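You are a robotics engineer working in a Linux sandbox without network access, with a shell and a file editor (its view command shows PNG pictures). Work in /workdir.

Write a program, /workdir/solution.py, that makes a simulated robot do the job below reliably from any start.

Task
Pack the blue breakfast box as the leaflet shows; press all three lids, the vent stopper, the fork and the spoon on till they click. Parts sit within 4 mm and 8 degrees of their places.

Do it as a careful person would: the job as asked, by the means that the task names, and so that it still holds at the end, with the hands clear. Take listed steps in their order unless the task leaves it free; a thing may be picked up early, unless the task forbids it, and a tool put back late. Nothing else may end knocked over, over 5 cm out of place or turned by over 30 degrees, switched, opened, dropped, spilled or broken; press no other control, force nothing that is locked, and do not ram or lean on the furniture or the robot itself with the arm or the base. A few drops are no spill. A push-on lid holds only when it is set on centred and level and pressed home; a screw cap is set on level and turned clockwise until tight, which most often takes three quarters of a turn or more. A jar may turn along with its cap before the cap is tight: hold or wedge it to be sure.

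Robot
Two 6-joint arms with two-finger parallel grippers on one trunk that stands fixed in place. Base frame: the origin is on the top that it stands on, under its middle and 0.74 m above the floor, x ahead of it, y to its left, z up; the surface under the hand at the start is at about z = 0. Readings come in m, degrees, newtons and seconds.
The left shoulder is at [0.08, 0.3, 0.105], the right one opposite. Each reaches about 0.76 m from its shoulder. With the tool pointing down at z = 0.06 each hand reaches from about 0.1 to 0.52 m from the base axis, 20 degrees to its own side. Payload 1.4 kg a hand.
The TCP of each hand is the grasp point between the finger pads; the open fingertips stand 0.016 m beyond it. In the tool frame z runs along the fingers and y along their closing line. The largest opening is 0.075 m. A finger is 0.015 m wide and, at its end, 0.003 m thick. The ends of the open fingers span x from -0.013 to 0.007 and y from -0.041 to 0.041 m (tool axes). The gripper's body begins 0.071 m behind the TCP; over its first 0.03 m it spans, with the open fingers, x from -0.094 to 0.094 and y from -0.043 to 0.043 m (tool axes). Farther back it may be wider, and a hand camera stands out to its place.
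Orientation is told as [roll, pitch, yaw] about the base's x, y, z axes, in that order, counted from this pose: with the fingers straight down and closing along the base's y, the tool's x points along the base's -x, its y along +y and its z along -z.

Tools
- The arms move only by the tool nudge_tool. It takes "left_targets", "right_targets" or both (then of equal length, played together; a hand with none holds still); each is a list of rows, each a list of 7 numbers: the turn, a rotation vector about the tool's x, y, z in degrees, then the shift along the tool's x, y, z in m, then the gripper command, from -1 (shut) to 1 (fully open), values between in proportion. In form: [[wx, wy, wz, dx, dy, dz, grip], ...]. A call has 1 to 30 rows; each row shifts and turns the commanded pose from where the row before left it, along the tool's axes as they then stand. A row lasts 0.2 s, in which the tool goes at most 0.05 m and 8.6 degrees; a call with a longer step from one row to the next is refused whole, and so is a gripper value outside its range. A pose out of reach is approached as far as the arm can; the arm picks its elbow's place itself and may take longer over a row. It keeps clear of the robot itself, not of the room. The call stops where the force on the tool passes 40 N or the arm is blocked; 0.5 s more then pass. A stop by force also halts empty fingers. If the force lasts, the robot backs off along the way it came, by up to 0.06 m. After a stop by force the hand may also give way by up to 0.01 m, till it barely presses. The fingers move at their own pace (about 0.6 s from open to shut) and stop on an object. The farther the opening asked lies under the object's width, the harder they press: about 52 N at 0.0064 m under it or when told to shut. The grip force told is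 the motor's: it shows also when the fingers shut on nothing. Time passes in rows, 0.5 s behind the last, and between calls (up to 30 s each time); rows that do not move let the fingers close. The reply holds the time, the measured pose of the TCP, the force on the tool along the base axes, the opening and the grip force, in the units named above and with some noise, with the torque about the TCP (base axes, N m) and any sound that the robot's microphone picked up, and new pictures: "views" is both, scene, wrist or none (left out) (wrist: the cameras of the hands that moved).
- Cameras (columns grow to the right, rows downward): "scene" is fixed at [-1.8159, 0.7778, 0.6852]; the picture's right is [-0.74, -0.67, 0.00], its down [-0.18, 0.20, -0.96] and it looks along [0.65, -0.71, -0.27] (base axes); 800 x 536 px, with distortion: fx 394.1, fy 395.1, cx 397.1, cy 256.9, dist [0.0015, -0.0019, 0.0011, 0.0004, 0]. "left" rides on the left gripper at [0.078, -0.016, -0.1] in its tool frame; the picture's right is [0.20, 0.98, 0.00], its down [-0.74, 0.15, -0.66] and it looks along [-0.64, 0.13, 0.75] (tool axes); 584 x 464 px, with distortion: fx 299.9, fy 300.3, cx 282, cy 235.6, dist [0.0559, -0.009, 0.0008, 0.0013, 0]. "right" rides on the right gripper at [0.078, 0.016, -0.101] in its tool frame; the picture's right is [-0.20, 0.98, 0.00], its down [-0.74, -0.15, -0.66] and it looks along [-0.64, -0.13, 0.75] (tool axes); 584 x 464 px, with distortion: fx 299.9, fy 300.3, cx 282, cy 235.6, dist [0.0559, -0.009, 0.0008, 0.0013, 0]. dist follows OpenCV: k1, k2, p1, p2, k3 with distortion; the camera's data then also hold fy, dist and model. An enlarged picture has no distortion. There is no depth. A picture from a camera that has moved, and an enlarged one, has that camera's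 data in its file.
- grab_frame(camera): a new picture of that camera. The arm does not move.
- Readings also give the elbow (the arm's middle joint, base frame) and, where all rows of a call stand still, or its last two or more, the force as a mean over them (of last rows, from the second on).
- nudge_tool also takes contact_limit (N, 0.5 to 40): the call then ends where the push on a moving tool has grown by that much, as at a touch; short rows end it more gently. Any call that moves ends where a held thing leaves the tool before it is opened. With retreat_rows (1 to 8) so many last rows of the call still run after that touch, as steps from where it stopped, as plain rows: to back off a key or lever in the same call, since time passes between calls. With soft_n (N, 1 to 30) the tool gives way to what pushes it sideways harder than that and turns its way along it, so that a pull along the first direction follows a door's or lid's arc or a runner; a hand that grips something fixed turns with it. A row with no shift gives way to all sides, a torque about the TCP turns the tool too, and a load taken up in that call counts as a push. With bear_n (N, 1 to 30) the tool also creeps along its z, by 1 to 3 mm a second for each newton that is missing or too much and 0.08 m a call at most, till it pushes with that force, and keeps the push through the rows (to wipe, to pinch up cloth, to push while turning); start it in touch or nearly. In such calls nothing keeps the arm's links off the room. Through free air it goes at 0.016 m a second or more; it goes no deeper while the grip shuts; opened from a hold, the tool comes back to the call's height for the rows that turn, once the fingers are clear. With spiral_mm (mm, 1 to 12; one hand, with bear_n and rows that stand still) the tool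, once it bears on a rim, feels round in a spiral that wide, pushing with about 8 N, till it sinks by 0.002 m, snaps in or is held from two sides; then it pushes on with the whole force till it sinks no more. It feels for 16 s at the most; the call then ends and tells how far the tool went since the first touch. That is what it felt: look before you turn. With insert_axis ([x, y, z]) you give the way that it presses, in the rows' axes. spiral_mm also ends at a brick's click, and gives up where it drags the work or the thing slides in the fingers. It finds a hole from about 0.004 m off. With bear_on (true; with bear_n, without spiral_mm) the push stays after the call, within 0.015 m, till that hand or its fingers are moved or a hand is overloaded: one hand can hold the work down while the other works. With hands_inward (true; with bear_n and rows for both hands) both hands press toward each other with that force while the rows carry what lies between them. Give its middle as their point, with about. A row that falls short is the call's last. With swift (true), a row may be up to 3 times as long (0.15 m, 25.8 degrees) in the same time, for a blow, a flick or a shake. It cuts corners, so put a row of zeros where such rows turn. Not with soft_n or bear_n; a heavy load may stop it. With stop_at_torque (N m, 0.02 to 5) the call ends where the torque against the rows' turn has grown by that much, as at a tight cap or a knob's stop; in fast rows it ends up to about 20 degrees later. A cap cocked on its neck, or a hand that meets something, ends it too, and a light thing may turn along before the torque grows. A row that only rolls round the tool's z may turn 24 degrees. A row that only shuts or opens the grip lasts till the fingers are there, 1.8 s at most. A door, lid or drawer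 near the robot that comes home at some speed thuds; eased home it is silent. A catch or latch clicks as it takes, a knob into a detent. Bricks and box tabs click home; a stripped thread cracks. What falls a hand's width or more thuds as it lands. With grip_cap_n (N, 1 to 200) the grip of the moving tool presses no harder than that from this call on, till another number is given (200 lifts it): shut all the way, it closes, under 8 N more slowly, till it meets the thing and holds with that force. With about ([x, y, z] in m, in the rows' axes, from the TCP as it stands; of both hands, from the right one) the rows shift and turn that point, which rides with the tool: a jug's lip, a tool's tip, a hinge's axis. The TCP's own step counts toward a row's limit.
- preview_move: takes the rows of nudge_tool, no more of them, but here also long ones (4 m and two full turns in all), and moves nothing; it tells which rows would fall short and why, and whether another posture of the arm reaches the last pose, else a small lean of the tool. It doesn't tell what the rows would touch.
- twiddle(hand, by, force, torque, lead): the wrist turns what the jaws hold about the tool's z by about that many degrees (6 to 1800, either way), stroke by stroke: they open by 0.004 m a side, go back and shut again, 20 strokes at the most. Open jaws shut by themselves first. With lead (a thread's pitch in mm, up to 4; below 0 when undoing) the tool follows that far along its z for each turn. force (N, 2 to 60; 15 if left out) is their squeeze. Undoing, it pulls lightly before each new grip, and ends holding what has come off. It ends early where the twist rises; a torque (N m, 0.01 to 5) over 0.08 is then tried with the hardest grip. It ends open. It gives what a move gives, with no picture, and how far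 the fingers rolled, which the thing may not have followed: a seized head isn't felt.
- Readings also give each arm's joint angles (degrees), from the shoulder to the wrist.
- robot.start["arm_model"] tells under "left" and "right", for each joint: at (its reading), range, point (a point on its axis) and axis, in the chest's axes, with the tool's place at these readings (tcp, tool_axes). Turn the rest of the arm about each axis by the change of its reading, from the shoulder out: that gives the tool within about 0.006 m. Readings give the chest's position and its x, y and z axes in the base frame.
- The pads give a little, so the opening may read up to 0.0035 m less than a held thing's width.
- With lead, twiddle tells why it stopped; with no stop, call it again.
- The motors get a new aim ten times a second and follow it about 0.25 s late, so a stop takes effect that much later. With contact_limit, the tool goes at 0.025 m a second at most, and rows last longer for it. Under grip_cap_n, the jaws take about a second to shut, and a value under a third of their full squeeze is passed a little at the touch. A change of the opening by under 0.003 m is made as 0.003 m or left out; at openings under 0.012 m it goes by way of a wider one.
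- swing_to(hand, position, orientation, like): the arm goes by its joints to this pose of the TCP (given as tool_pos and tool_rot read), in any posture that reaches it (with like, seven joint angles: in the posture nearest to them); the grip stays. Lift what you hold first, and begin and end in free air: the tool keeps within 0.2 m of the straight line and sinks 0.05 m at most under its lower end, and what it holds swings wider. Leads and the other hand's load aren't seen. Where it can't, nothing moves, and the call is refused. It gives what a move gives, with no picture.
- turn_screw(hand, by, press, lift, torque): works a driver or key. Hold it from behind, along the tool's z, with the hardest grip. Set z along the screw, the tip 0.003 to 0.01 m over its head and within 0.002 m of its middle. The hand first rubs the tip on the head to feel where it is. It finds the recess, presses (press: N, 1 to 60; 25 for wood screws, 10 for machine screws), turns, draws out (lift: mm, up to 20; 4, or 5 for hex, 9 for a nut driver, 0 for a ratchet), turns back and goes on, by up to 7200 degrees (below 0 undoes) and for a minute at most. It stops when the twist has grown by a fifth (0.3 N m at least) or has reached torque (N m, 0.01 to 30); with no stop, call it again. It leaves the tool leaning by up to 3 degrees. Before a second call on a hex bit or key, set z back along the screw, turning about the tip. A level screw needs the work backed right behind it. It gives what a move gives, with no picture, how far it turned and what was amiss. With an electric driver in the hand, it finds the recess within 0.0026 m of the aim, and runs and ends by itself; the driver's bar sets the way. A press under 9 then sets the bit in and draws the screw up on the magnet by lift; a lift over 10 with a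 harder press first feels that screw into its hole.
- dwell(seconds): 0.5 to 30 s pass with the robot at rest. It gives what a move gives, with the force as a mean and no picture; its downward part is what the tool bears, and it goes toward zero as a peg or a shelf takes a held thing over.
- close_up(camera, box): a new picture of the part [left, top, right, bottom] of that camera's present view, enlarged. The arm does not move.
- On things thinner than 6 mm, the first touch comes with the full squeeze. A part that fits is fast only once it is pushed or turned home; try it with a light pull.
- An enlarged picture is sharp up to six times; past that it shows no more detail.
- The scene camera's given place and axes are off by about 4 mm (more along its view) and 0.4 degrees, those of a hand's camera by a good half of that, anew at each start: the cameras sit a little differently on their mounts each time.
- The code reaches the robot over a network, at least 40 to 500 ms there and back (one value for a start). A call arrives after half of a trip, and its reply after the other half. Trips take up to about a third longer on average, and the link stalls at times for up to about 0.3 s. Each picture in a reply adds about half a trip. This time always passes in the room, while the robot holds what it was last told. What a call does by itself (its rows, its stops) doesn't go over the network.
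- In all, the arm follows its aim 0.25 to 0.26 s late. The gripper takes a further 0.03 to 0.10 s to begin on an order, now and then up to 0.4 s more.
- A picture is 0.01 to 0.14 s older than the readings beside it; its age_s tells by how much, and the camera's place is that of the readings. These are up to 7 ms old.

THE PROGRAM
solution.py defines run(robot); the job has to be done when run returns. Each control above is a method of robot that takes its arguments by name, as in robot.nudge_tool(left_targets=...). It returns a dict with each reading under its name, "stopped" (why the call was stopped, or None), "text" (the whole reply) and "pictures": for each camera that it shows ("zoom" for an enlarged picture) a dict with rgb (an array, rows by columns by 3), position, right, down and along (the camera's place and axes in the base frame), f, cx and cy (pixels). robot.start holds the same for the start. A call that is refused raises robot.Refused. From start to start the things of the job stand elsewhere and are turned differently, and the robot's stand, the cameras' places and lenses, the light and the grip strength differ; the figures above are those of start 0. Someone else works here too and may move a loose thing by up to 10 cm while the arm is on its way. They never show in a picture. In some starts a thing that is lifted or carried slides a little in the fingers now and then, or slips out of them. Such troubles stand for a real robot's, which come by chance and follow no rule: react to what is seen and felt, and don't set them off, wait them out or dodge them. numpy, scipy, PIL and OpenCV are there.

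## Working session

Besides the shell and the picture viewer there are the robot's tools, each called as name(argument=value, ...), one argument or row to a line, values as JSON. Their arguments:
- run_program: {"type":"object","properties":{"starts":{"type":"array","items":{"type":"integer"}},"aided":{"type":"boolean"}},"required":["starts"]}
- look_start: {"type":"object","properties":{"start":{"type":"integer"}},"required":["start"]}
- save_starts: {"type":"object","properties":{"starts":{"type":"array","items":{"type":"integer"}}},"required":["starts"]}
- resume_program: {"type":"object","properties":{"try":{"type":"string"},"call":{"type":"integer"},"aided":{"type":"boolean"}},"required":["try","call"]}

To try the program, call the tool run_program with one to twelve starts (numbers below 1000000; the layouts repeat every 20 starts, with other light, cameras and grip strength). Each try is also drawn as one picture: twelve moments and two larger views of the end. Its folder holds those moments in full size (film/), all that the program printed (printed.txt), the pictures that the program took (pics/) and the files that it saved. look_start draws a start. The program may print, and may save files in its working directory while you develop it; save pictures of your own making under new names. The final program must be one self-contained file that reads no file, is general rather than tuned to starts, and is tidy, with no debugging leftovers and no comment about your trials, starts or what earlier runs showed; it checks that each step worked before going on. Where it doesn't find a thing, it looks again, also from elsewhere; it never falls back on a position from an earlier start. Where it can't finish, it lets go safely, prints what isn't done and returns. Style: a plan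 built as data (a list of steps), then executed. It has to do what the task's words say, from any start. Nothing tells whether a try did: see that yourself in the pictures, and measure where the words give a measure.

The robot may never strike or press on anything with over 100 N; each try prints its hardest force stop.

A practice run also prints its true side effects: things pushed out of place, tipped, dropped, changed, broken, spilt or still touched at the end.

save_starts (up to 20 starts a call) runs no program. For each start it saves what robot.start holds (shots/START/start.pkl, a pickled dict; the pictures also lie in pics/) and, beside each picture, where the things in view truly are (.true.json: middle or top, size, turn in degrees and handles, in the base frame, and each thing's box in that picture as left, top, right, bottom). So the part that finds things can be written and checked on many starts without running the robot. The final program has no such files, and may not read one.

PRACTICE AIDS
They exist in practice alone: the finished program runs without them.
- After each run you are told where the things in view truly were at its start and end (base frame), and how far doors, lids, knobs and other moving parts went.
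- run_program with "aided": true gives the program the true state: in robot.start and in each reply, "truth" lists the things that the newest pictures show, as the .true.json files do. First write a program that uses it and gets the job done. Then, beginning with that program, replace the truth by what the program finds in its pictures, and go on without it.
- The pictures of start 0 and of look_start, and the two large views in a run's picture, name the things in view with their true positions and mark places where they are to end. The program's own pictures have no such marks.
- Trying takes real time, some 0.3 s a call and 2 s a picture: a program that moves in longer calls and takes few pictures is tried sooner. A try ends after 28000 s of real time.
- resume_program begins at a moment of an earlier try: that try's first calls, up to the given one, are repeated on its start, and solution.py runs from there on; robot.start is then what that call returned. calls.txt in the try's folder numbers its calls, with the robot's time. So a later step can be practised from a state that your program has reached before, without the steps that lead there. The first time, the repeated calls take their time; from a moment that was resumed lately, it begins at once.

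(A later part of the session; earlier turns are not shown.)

View /workdir/v/a.png

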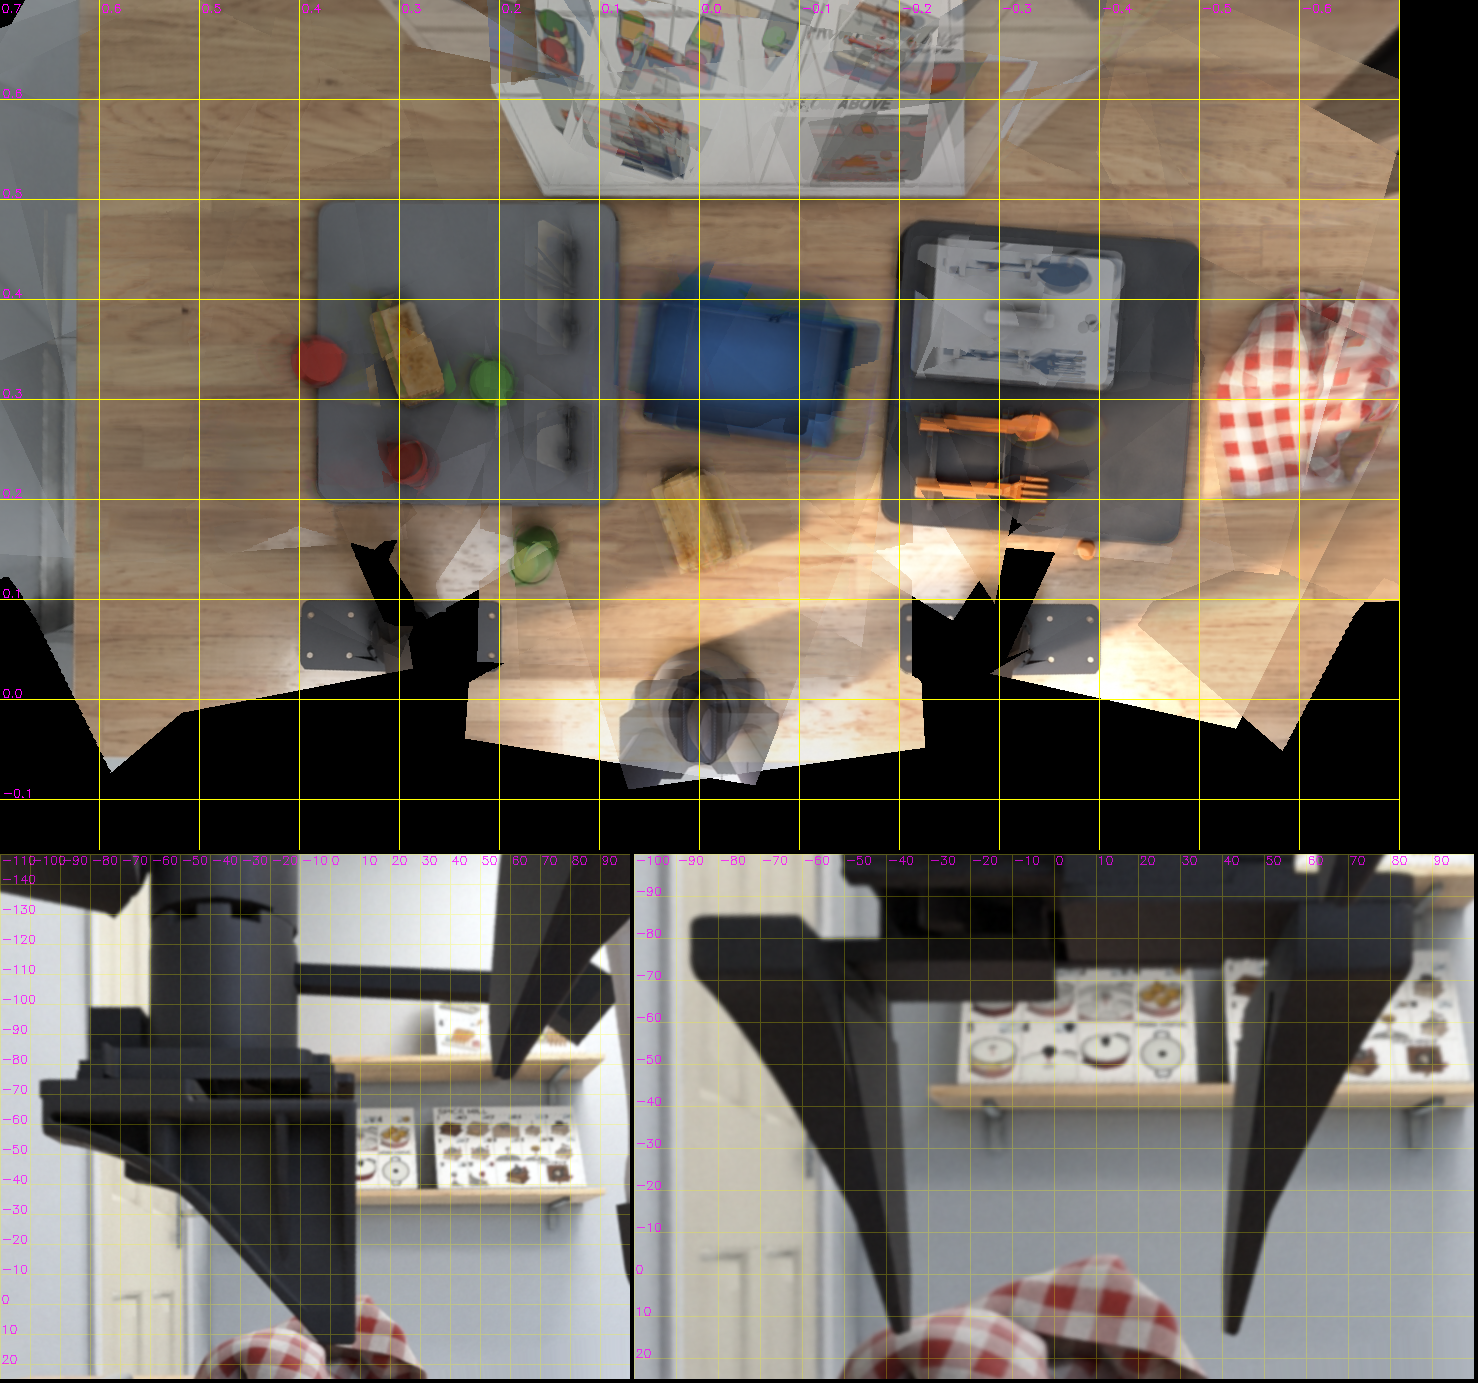

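```bash
cd /workdir; ls; ls src dev; wc -l src/*; cat src/a_geom.py src/b_chain.py src/c_shape.py
```

```text
dev
mont.py
pics
runs
shots
solution.py
src
start0
tab.py
v
dev:
__pycache__
base.py
build.py
cal1.py
cal2.py
colstat.py
d1.py
d2.py
dim.py
errfit.py
fing.py
kin.py
leaf.py
mot.py
rec.py
rect.py
s7.py
sfm.py
sheet.py
surv.py
t1.py
t2.py
view8.py

src:
a_geom.py
b_chain.py
c_shape.py
d_parts.py
d_tint.py
e_view.py
f_calib.py
  108 src/a_geom.py
  110 src/b_chain.py
  101 src/c_shape.py
   11 src/d_parts.py
   39 src/d_tint.py
  151 src/e_view.py
   84 src/f_calib.py
  604 total
"""Pack the breakfast box as its leaflet shows.

Each arm first looks over the table and calibrates itself on the grain of the
wood. Parts are found by colour and measured by fitting their outlines. PLAN,
at the end of the file, lists the steps; each is checked by sight and repeated
if its part is not in place. Lengths are in m and angles in rad, except in the
shape tables, which are in mm.
"""
from copy import copy
from dataclasses import dataclass, field
from itertools import combinations, product

import cv2
import numpy as np
from scipy.ndimage import gaussian_filter1d
from scipy.optimize import least_squares
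from scipy.spatial import ConvexHull
from scipy.spatial.distance import cdist
from scipy.spatial.transform import Rotation

MM = 0.001
DEG = np.pi / 180
UP = np.array([0.0, 0.0, 1.0])


class Setback(Exception):
    """An attempt went wrong; the step may be tried again."""


# ------------------------------------------------------------------ geometry

def pose(rotation=None, position=None):
    T = np.eye(4)
    if rotation is not None:
        T[:3, :3] = rotation
    if position is not None:
        T[:3, 3] = position
    return T


def turn(vector):
    """The pose that turns by this rotation vector."""
    return pose(cv2.Rodrigues(np.array(vector, float))[0])


def shift(x=0.0, y=0.0, z=0.0):
    return pose(position=[x, y, z])


def spin(axis, angle):
    """Turns about axis 0, 1 or 2; angle may be an array."""
    angle = np.asarray(angle, float)
    T = np.zeros(angle.shape + (4, 4))
    i, j = (axis + 1) % 3, (axis + 2) % 3
    T[..., axis, axis] = T[..., 3, 3] = 1
    T[..., i, i] = T[..., j, j] = np.cos(angle)
    T[..., j, i] = np.sin(angle)
    T[..., i, j] = -T[..., j, i]
    return T


def inverse(T):
    return np.linalg.inv(T)


def apply(T, points):
    return points @ np.swapaxes(T[..., :3, :3], -1, -2) + T[..., None, :3, 3]


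def rotvec(T):
    return Rotation.from_matrix(T[..., :3, :3]).as_rotvec()


def twist(T):
    """A pose as six numbers: rotation vector and shift."""
    return np.r_[rotvec(T), T[:3, 3]]


def untwist(x):
    return shift(*x[3:]) @ turn(x[:3])


def norm(v):
    return np.linalg.norm(v, axis=-1)


def unit(v):
    return v / np.maximum(norm(v), 1e-12)[..., None]


def yaw_of(T):
    return np.arctan2(T[1, 0], T[0, 0])


def lean_of(T):
    return np.arccos(np.clip(T[2, 2], -1, 1))


def wrap(angle, period=2 * np.pi):
    return (angle + period / 2) % period - period / 2


def ramp(value, low, high):
    """0 at low, 1 at high, in proportion between."""
    return np.clip((value - low) / (high - low), 0, 1)


DOWN = spin(1, np.pi)


# ---------------------------------------------------------------- kinematics

class Chain:
    """An arm's joints: swing, shoulder, elbow, wrist pitch, side tilt and roll."""

    def __init__(self, start, hand):
        model = start['arm_model'][hand]
        real = [0, 1, 3, 4, 5, 6]
        at = np.radians(model['at'])[real]
        point = np.array(model['point'])[real] + start['chest position']
        axis = unit(np.array(model['axis'])[real])
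        tool = pose(np.array(model['tool_axes']).T, np.add(model['tcp'], start['chest position']))
        side = np.sign(axis[0, 2])
        ends = (np.radians(model['range'])[real] - np.array([[0, 0, 0, 0, np.pi / 2, 0]]).T)
        self.limits = np.sort(ends * np.array([[side, 1, 1, 1, side, side]]).T, axis=1)
        self.base = np.r_[point[0, :2], point[1, 2]]
        self.offset = norm(point[1] - self.base)
        self.upper, self.fore = norm(point[2] - point[1]), norm(point[3] - point[2])
        elbow = np.arctan2(np.cross(point[2] - point[1], point[3] - point[2]) @ axis[2],
                           (point[2] - point[1]) @ (point[3] - point[2]))
        self.crank = at[2] - elbow
        wrist = point[4] + axis[4] * ((point[5] - point[4]) @ axis[4])
        self.neck = norm(wrist - point[3])
        self.hand = shift(*(tool[:3, 3] - wrist) @ tool[:3, :3])

    def frames(self, q):
        """The frames at the shoulder, elbow, forearm's end, wrist and tool."""
        q = np.moveaxis(np.asarray(q, float), -1, 0)
        shoulder = shift(*self.base) @ spin(2, q[0]) @ shift(x=self.offset) @ spin(1, q[1])
        elbow = shoulder @ shift(z=self.upper) @ spin(1, q[2] - self.crank)
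        end = elbow @ shift(z=self.fore) @ spin(1, q[3] + self.crank)
        wrist = end @ shift(z=self.neck) @ spin(0, q[4]) @ spin(2, q[5])
        return shoulder, elbow, end, wrist, wrist @ self.hand

    def forward(self, q):
        return self.frames(q)[-1]

    def solve(self, T):
        """The joint angles for tool poses; the elbow's is nan where out of reach."""
        wrist = T @ inverse(self.hand)
        p = wrist[..., :3, 3] - self.base
        swing = np.arctan2(p[..., 1], p[..., 0])
        local = spin(2, -swing) @ wrist
        tilt = -np.arcsin(np.clip(local[..., 1, 2], -1, 1))
        pitch = np.arctan2(local[..., 0, 2], local[..., 2, 2]) % (2 * np.pi)
        roll = np.arctan2(local[..., 1, 0], local[..., 1, 1])
        out = np.hypot(p[..., 0], p[..., 1]) - self.offset - self.neck * np.sin(pitch)
        high = p[..., 2] - self.neck * np.cos(pitch)
        cos = (out ** 2 + high ** 2 - self.upper ** 2 - self.fore ** 2) / (2 * self.upper * self.fore)
        bend = np.arccos(np.where(np.abs(cos) < 1, cos, np.nan))
        shoulder = np.arctan2(out, high) - np.arctan2(self.fore * np.sin(bend), self.upper + self.fore * cos)
        elbow = bend + self.crank
        return np.stack([swing, shoulder, elbow, pitch - shoulder - elbow, tilt, roll], axis=-1)

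    def loads(self, q):
        """Gravity's torque on the shoulder, elbow, wrist pitch and side tilt, in N m."""
        shoulder, elbow, end, wrist, tool = (T[..., :3, :] for T in self.frames(q))
        masses = [(tool @ [-0.01, 0, -0.11, 1], 9), (end[..., 3], 9), (elbow[..., 3], 12)]
        joints = [(shoulder, shoulder[..., 1], 3), (elbow, elbow[..., 1], 2),
                  (end, end[..., 1], 1), (wrist, end[..., 0], 1)]
        return np.stack([sum(weight * np.cross(at - frame[..., 3], axis)[..., 2] for at, weight in masses[:n])
                         for frame, axis, n in joints], axis=-1)


class Model:
    """Where a hand and its camera truly are, given the joint readings.

    The errors are: joint offsets, the arm's foot, the camera's mount, and the
    give and the play of the joints that carry weight.
    """
    USUAL = np.r_[np.zeros(6), 0, -0.9 * DEG, 0, 7 * MM, 0, -5 * MM, np.zeros(6), np.array([4, -4, 20, 40, 21, 7]) * DEG / 100]
    DOUBT = np.r_[np.array([1, 0.6, 0.8, 3, 2.5, 2.5, 0.25, 0.4, 0.01]) * DEG, np.array([5, 4, 3]) * MM,
                  [0.2 * DEG] * 3, np.array([1.8, 1.8, 3.5]) * MM, np.array([2, 5, 20, 20, 7, 5]) * DEG / 100]

    def __init__(self, start, hand):
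        self.chain = Chain(start, hand)
        self.told_mount = inverse(read_pose(start, hand)) @ camera_pose(start['pictures'][hand])
        self.set(self.USUAL)

    def set(self, errors):
        self.errors = errors
        self.foot = shift(*self.chain.base[:2]) @ untwist(errors[6:12]) @ shift(*-self.chain.base[:2])
        self.mount = self.told_mount @ untwist(errors[12:18])

    def slack(self, q):
        loads = self.chain.loads(q)
        slack = np.zeros(np.shape(q)) + self.errors[:6]
        slack[..., 1:5] += loads * self.errors[18:22]
        slack[..., [1, 4]] += np.tanh(10 * loads[..., [0, 3]]) * self.errors[22:]
        return slack

    def tool(self, q):
        return self.foot @ self.chain.forward(q + self.slack(q))

    def joints(self, T):
        """The readings at which the tool truly has the pose T."""
        q = self.chain.solve(inverse(self.foot) @ T)
        return q - self.slack(q - self.errors[:6])


def read_pose(reply, hand):
    angles = Rotation.from_euler('xyz', reply[hand + '_tool_rot'], degrees=True)
    return pose(angles.as_matrix(), reply[hand + '_tool_pos']) @ DOWN


def camera_pose(picture):
    u, _, v = np.linalg.svd(np.c_[picture['right'], picture['down'], picture['along']])
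    return pose(u @ v, picture['position'])


# -------------------------------------------------------------------- shapes

def block(x, y, z):
    """The corners of a cuboid; each argument holds its two bounds."""
    return np.array([(a, b, c) for a in x for b in y for c in z], float)


def ring(length, width, radius, z, x=0.0, y=0.0, steps=4):
    """The outline of a rounded rectangle at height z."""
    angle = (np.arange(4)[:, None] + np.linspace(0, 1, steps + 1)).ravel() * np.pi / 2
    corner = np.repeat([[1, 1], [-1, 1], [-1, -1], [1, -1]], steps + 1, axis=0)
    flat = corner * [length / 2 - radius, width / 2 - radius] + radius * np.c_[np.cos(angle), np.sin(angle)]
    return np.c_[flat + [x, y], np.full(len(flat), z)]


def oval(length, width, z, x=0.0, y=0.0, steps=32):
    angle = np.arange(steps) * 2 * np.pi / steps
    return np.c_[x + length / 2 * np.cos(angle), y + width / 2 * np.sin(angle), np.full(steps, z)]


def lathe(*levels, steps=32):
    """A round solid from its (diameter, height) levels."""
    return np.vstack([oval(d, d, z, steps=steps) for d, z in levels])


def prism(outline, low, high):
    return np.array([(x, y, z) for x, y, *_ in outline for z in (low, high)], float)


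def bar(x, y, z, bevel):
    """A cuboid with bevelled edges."""
    inner = np.array([x, y, z]) + [bevel, -bevel]
    return np.vstack([block(*np.where(np.arange(3)[:, None] == axis, [x, y, z], inner)) for axis in range(3)])


class Shape:
    """A union of convex solids, with sample points along the edges that show.

    The edges are those of the outline solids, if these are given apart, and
    those of the loops, which are drawn on faces that look up; keep picks among them by their ends.
    A smooth shape shows no creases.
    """

    def __init__(self, solids, outline=None, loops=(), spacing=3.0, keep=None, smooth=False):
        self.solids = [s * MM for s in solids]
        self.planes = [np.unique(ConvexHull(s).equations.round(6), axis=0) for s in self.solids]
        self.corners = np.vstack(self.solids)
        self.low, self.high = self.corners.min(0), self.corners.max(0)
        self.middle, self.radius = (self.low + self.high) / 2, norm(self.high - self.low) / 2
        edges = [(a, b, UP, UP) for loop in loops for a, b in zip(loop, np.roll(loop, 1, axis=0))]
        for solid in solids if outline is None else outline:
            hull = ConvexHull(solid)
            normal = hull.equations[:, :3]
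            edges += [(*solid[np.delete(hull.simplices[i], k)], normal[i], normal[j])
                      for (i, k), j in np.ndenumerate(hull.neighbors) if i < j and normal[i] @ normal[j] < 0.9999]
        a, b, first, second = np.moveaxis(np.array([e for e in edges if not keep or keep(e[0], e[1])]), 1, 0)
        count = np.ceil(norm(b - a) / spacing).astype(int)
        edge = np.repeat(np.arange(len(a)), count)
        share = np.concatenate([(np.arange(n) + 0.5) / n for n in count if n])
        self.points = (a[edge] + share[:, None] * (b - a)[edge]) * MM
        self.tangents = unit(b - a)[edge]
        self.faces = np.stack([first[edge], second[edge]])
        self.lengths = norm(b - a)[edge] / count[edge] * MM
        bend = (first * second).sum(1)[edge]
        self.sharp = (bend < 0.8) & (not smooth) | (bend > 0.9999)
        apart = self.points[self.sharp] - self.points[:, None]
        across = norm(np.cross(apart, self.tangents[:, None]))
        beside = (np.abs(self.tangents @ self.tangents[self.sharp].T) > 0.9) & (across > 0.6 * MM) & (across > 0.45 * norm(apart))
        self.rooms = np.where(beside, across, 1).min(1, initial=1)

    def distance(self, points):
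        """How far points lie outside; less than the truth near corners."""
        return np.min([(points @ p[:, :3].T + p[:, 3]).max(-1) for p in self.planes], axis=0)

    def hides(self, eye, points, grow):
        """Whether the shape, grown by a margin, lies between eye and each point."""
        hidden = np.zeros(len(points), bool)
        near = np.flatnonzero(norm(np.cross(unit(points - eye), self.middle - eye)) < self.radius + 2 * abs(grow))
        for p in self.planes if len(near) else ():
            start = p[:, :3] @ eye + p[:, 3] - grow
            gain = start - (points[near] @ p[:, :3].T + p[:, 3] - grow)
            crossing = start / np.where(gain == 0, 1e-12, gain)
            enter = np.where(gain >= 0, crossing, 0).max(1).clip(0)
            hidden[near] |= enter < np.where(gain < 0, crossing, 1).min(1).clip(None, 1)
        return hidden

    def edges(self, eye, blur=0.0):
        """The samples that show from eye, their outward ways, and which bound the whole shape.

        A crease that lies within the angle blur of another edge is left out.
        """
        facing = (self.faces * (eye - self.points)).sum(-1) > 0
        rim = facing[0] != facing[1]
        shown = np.flatnonzero(rim | (facing[0] & self.sharp & (self.rooms > blur * norm(eye - self.points))))
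        shown = shown[~self.hides(eye, self.points[shown], -0.2 * MM)]
        ray = self.points[shown] - eye
        outward = unit(np.cross(ray, self.tangents[shown]))
        outward *= np.where((outward * self.faces[:, shown].sum(0)).sum(1) < 0, -1, 1)[:, None]
        return shown, outward, rim[shown] & ~self.hides(eye, eye + 3 * (ray + 0.8 * MM * outward), 0)
```

```bash
cd /workdir; cat src/d_parts.py src/d_tint.py src/e_view.py
```

```text
FINGER = [np.array([(7, 0, 16), (-5, 0, 16), (7, 3, 16), (-5, 3, 16), (7, 0, -60), (7, 26, -60), (-76, 0, -60), (-76, 26, -60)], float)]
FINGERS = [Shape([s * [1, side, 1] for s in FINGER], spacing=1.5) for side in (1, -1)]
PALM = Shape([block((-62, 10), (-78, 78), (-95, -58))])
TIP = np.vstack([block((-5.6, 5.55), (37.5, 40.25), [14.75]), block((-27.6, 5.8), (37.6, 44.5), [-10.25])])
FINGERTIPS = Shape([TIP, TIP * [1, -1, 1]], spacing=1.0, keep=lambda a, b: max(a[2], b[2]) > 0)


def hand_shapes(tool, opening):
    return [(FINGERS[0], tool @ shift(y=opening / 2)), (FINGERS[1], tool @ shift(y=-opening / 2)), (PALM, tool)]


# ------------------------------------------------------------------- colours

GREYS = ('dark', 'pale', 'cream')


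def is_wood(rgb):
    red, green, blue = np.moveaxis(rgb.astype(np.float32) + 1, -1, 0)
    return (red > 1.2 * blue) & (red < 2.6 * blue) & (green > 0.55 * red) & (green < 0.92 * red) & (red > 50)


def likeness(rgb, wood, colour, span):
    """How much each pixel looks like the colour, judged against the wood in the same camera.

    Cream is told from grey by being lighter than what lies within span pixels.
    """
    r, g, b = np.moveaxis(np.log((cv2.GaussianBlur(rgb, (0, 0), 0.7) + np.float32(4)) / np.float32(wood + 4)), -1, 0)
    red, yellow, light = r - g, g - b, g
    warm, hue = red + yellow, yellow - red
    if colour == 'dark':
        return ramp(light, -0.2, -0.8)
    if colour == 'blue':
        return ramp(warm, -0.55, -0.8)
    if colour == 'print':
        return ramp(warm, -0.55, -0.7) * ramp(light, -1.2, -0.8)
    if colour == 'pale':
        return ramp(warm, -0.12, -0.25) * ramp(warm, -1.05, -0.9) * ramp(light - np.minimum(warm + 0.5, 0) * 2, -0.55, -0.2)
    if colour == 'cream':
        around = cv2.morphologyEx(light, cv2.MORPH_OPEN, np.ones((span, span)))
        return ramp(warm, -0.1, -0.2) * ramp(warm, -0.7, -0.5) * ramp(light - around + 2 * hue, -0.05, 0.2)
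    if colour == 'green':
        return ramp(hue, 0.3, 0.55) * ramp(red, -0.08, -0.18)
    if colour == 'red':
        return ramp(hue, -0.3, -0.55)
    orange = ramp(red - 0.35 * yellow, 0.08, 0.15) * ramp(red, 0.08, 0.18)
    if colour == 'orange':
        return orange * ramp(hue, -0.38, -0.22)
    return ramp(hue, 0.04, 0.12) * ramp(yellow, -0.06, 0.04) * ramp(red, -0.28, -0.18) * (1 - orange)


# ------------------------------------------------------------------ pictures

class View:
    """An undistorted picture from a hand camera."""

    def __init__(self, model, picture, opening):
        self.model, self.opening = model, opening
        self.rgb = cv2.GaussianBlur(picture['rgb'], (0, 0), 0.6)
        self.f, self.centre = picture['f'], np.array([picture['cx'], picture['cy']])
        self.size = np.array(self.rgb.shape[1::-1])
        self.q = model.chain.solve(camera_pose(picture) @ inverse(model.told_mount))
        self.masks = {}
        self.place(model.tool(self.q) @ model.mount)

    def place(self, camera):
        self.camera, self.eye = camera, camera[:3, 3]
        self.tool = camera @ inverse(self.model.mount)

    def pixels(self, points):
        local = (points - self.eye) @ self.camera[:3, :3]
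        return local[..., :2] / np.maximum(local[..., 2:], 1e-3) * self.f + self.centre

    def rays(self, pixels):
        """The ways to these pixels, in the camera's axes."""
        return np.c_[(pixels - self.centre) / self.f, np.ones(len(pixels))]

    def sample(self, image, points):
        """An image's values at a table of points."""
        return cv2.remap(image, self.pixels(points).astype(np.float32), None, cv2.INTER_LINEAR,
                         borderMode=cv2.BORDER_REPLICATE)

    def shows(self, points, screens, margin=1.5 * MM):
        """Which points are in the picture and clear of the screens, given as (shape, pose)."""
        pixels = self.pixels(points)
        shown = ((pixels > 4) & (pixels < self.size - 5)).all(1)
        for shape, T in screens:
            local = inverse(T)
            shown[shown] = ~shape.hides(apply(local, self.eye)[0], apply(local, points[shown]), margin)
        return shown

    def hand(self):
        return hand_shapes(self.tool, self.opening)

    def mask(self, colour):
        """How much each pixel looks like the colour, from 0 to 1."""
        if colour not in self.masks:
            like = likeness(self.rgb, self.model.wood, colour, int(self.f / 8) * 2 + 1)
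            self.masks[colour] = (255 * like).astype(np.uint8)
        return self.masks[colour].astype(np.float32) / 255


@dataclass
class Guess:
    """A shape's pose, with its doubt about and along the axes of a frame."""
    shape: Shape
    colour: str
    pose: np.ndarray
    doubt: np.ndarray
    frame: np.ndarray = None
    seen: float = 0.0
    match: float = 0.0
    covariance: np.ndarray = None


def doubt(lean, yaw, side, height):
    """A doubt from its values in degrees and mm."""
    return np.array([lean * DEG, lean * DEG, yaw * DEG, side * MM, side * MM, height * MM])


def trace(view, guess, screens, reach):
    """Looks for the guess's edges within reach.

    Gives the edge points on the shape, the planes through the eye on which they
    were found, the weight and precision of each, and whether its colour is right.
    """
    shape, T = guess.shape, guess.pose
    index, outward, outer = shape.edges(apply(inverse(T), view.eye)[0], 5 / view.f)
    coarse = reach > 3 * MM
    keep = view.shows(apply(T, shape.points[index]), screens) & (outer | (not coarse))
    if keep.sum() < 3:
        return None
    index, outward, outer = index[keep], outward[keep] @ T[:3, :3].T, outer[keep]
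    points, along = apply(T, shape.points[index]), shape.tangents[index] @ T[:3, :3].T
    ray = points - view.eye
    pixel = norm(ray) / view.f
    span = np.maximum(reach, 4.5 * pixel)
    steps = np.linspace(-1, 1, 29)
    lines = points[:, None] + (span[:, None] * steps)[..., None] * outward[:, None]
    colours = sum(view.sample(view.rgb, lines + side * along[:, None]).astype(np.float32)
                  for side in (-0.7 * MM, 0, 0.7 * MM)) / 3
    like = view.sample(view.mask(guess.colour), lines)
    change = gaussian_filter1d(colours, 1.4, axis=1, order=1) / (colours.mean((1, 2), keepdims=True) + 30)
    if guess.colour not in GREYS:
        change[outer] -= 0.8 * change[outer].mean(2, keepdims=True)
    edge = norm(change)
    drop = np.maximum(-gaussian_filter1d(like, 2.0, axis=1, order=1) * 5, 0)
    signal = drop if coarse else edge
    score = signal if coarse else signal * np.where(outer[:, None], 20 + 40 * drop, 20 - 15 * drop)
    peak = (signal >= np.roll(signal, 1, 1)) & (signal > np.roll(signal, -1, 1)) & (np.abs(steps) < 0.9)
    best = (peak * score * np.exp(-1.5 * steps ** 2)).argmax(1).clip(1, len(steps) - 2)
    before, top, after = (signal[np.arange(len(best)), best + i] for i in (-1, 0, 1))
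    offset = steps[best] + (after - before) / np.maximum(2 * top - before - after, 1e-6) / 28
    planes = unit(outward - (offset.clip(-1, 1) * span / (ray * ray).sum(1))[:, None] * ray)
    lengths = shape.lengths[index] * norm(np.cross(along, unit(ray)))
    found = ramp(score[np.arange(len(best)), best], 0.1, 0.5) * peak.any(1)
    precision = np.hypot(0.3 * reach, 0.6 * pixel)
    right = np.where(outer, like[:, 6:12].max(1), np.nan)
    return shape.points[index], planes @ view.camera[:3, :3], lengths, found, precision, right


def fit(views, guesses, screens=(), reach=10 * MM, loose=(), hand=True):
    """Moves the guesses, and the loose views, until the edges lie on those seen."""
    frames = [shift(*apply(g.pose, g.shape.middle)[0]) if g.frame is None else g.frame for g in guesses]
    frames += [frames[0]] * len(loose)
    doubts = np.concatenate([g.doubt for g in guesses] + [doubt(0.3, 0.3, 3, 2)] * len(loose))
    homes = [g.pose for g in guesses] + [v.camera for v in loose]
    errors = np.zeros((len(frames), 6))
    reaches = [r for r in reach * 0.6 ** np.arange(9) if r > 1.2 * MM] + [1.2 * MM, 1 * MM]
    for reach in reaches:
        traces = []
        for view, (i, guess) in product(views, enumerate(guesses)):
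            others = [(g.shape, g.pose) for g in guesses if g is not guess] + (view.hand() if hand else [])
            traces.append((view, i, trace(view, guess, others + list(screens), reach)))
        for _ in range(3):
            normal, pull = np.diag(doubts ** -2), -errors.ravel() / doubts ** 2
            tally = np.zeros((len(guesses), 4))
            for view, i, (local, planes, lengths, found, precision, right) in (t for t in traces if t[2]):
                points, planes = apply(guesses[i].pose, local), planes @ view.camera[:3, :3].T
                miss = (planes * (points - view.eye)).sum(1)
                slope = np.zeros((len(points), len(frames), 6))
                for k, sign in [(i, 1)] + [(len(guesses) + n, -1) for n, v in enumerate(loose) if v is view]:
                    axes, origin = frames[k][:3, :3], frames[k][:3, 3] + frames[k][:3, :3] @ errors[k, 3:]
                    slope[:, k] = sign * np.c_[np.cross(points - origin, planes) @ axes, planes @ axes]
                slope = slope.reshape(len(points), -1)
                weight = found * lengths / (8 * MM) / (precision ** 2 + miss ** 2)
                normal += slope.T @ (weight[:, None] * slope)
                pull -= slope.T @ (weight * miss)
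                tally[i] += [lengths.sum(), lengths @ (found * (np.abs(miss) < 2 * precision)),
                             lengths @ np.isfinite(right), np.nansum(lengths * right)]
            for k, step in enumerate(np.linalg.solve(normal, pull).reshape(-1, 6)):
                errors[k] = np.r_[rotvec(turn(step[:3]) @ turn(errors[k, :3])), errors[k, 3:] + step[3:]]
                moved = frames[k] @ untwist(errors[k]) @ inverse(frames[k]) @ homes[k]
                if k < len(guesses):
                    guesses[k].pose = moved
                else:
                    loose[k - len(guesses)].place(moved)
    for i, (guess, (seen, found, outer, right)) in enumerate(zip(guesses, tally)):
        guess.seen, guess.match = seen, found / (seen + 1e-9) * (right + 1e-9) / (outer + 1e-9)
        guess.covariance = np.linalg.inv(normal)[6 * i:6 * i + 6, 6 * i:6 * i + 6]
```

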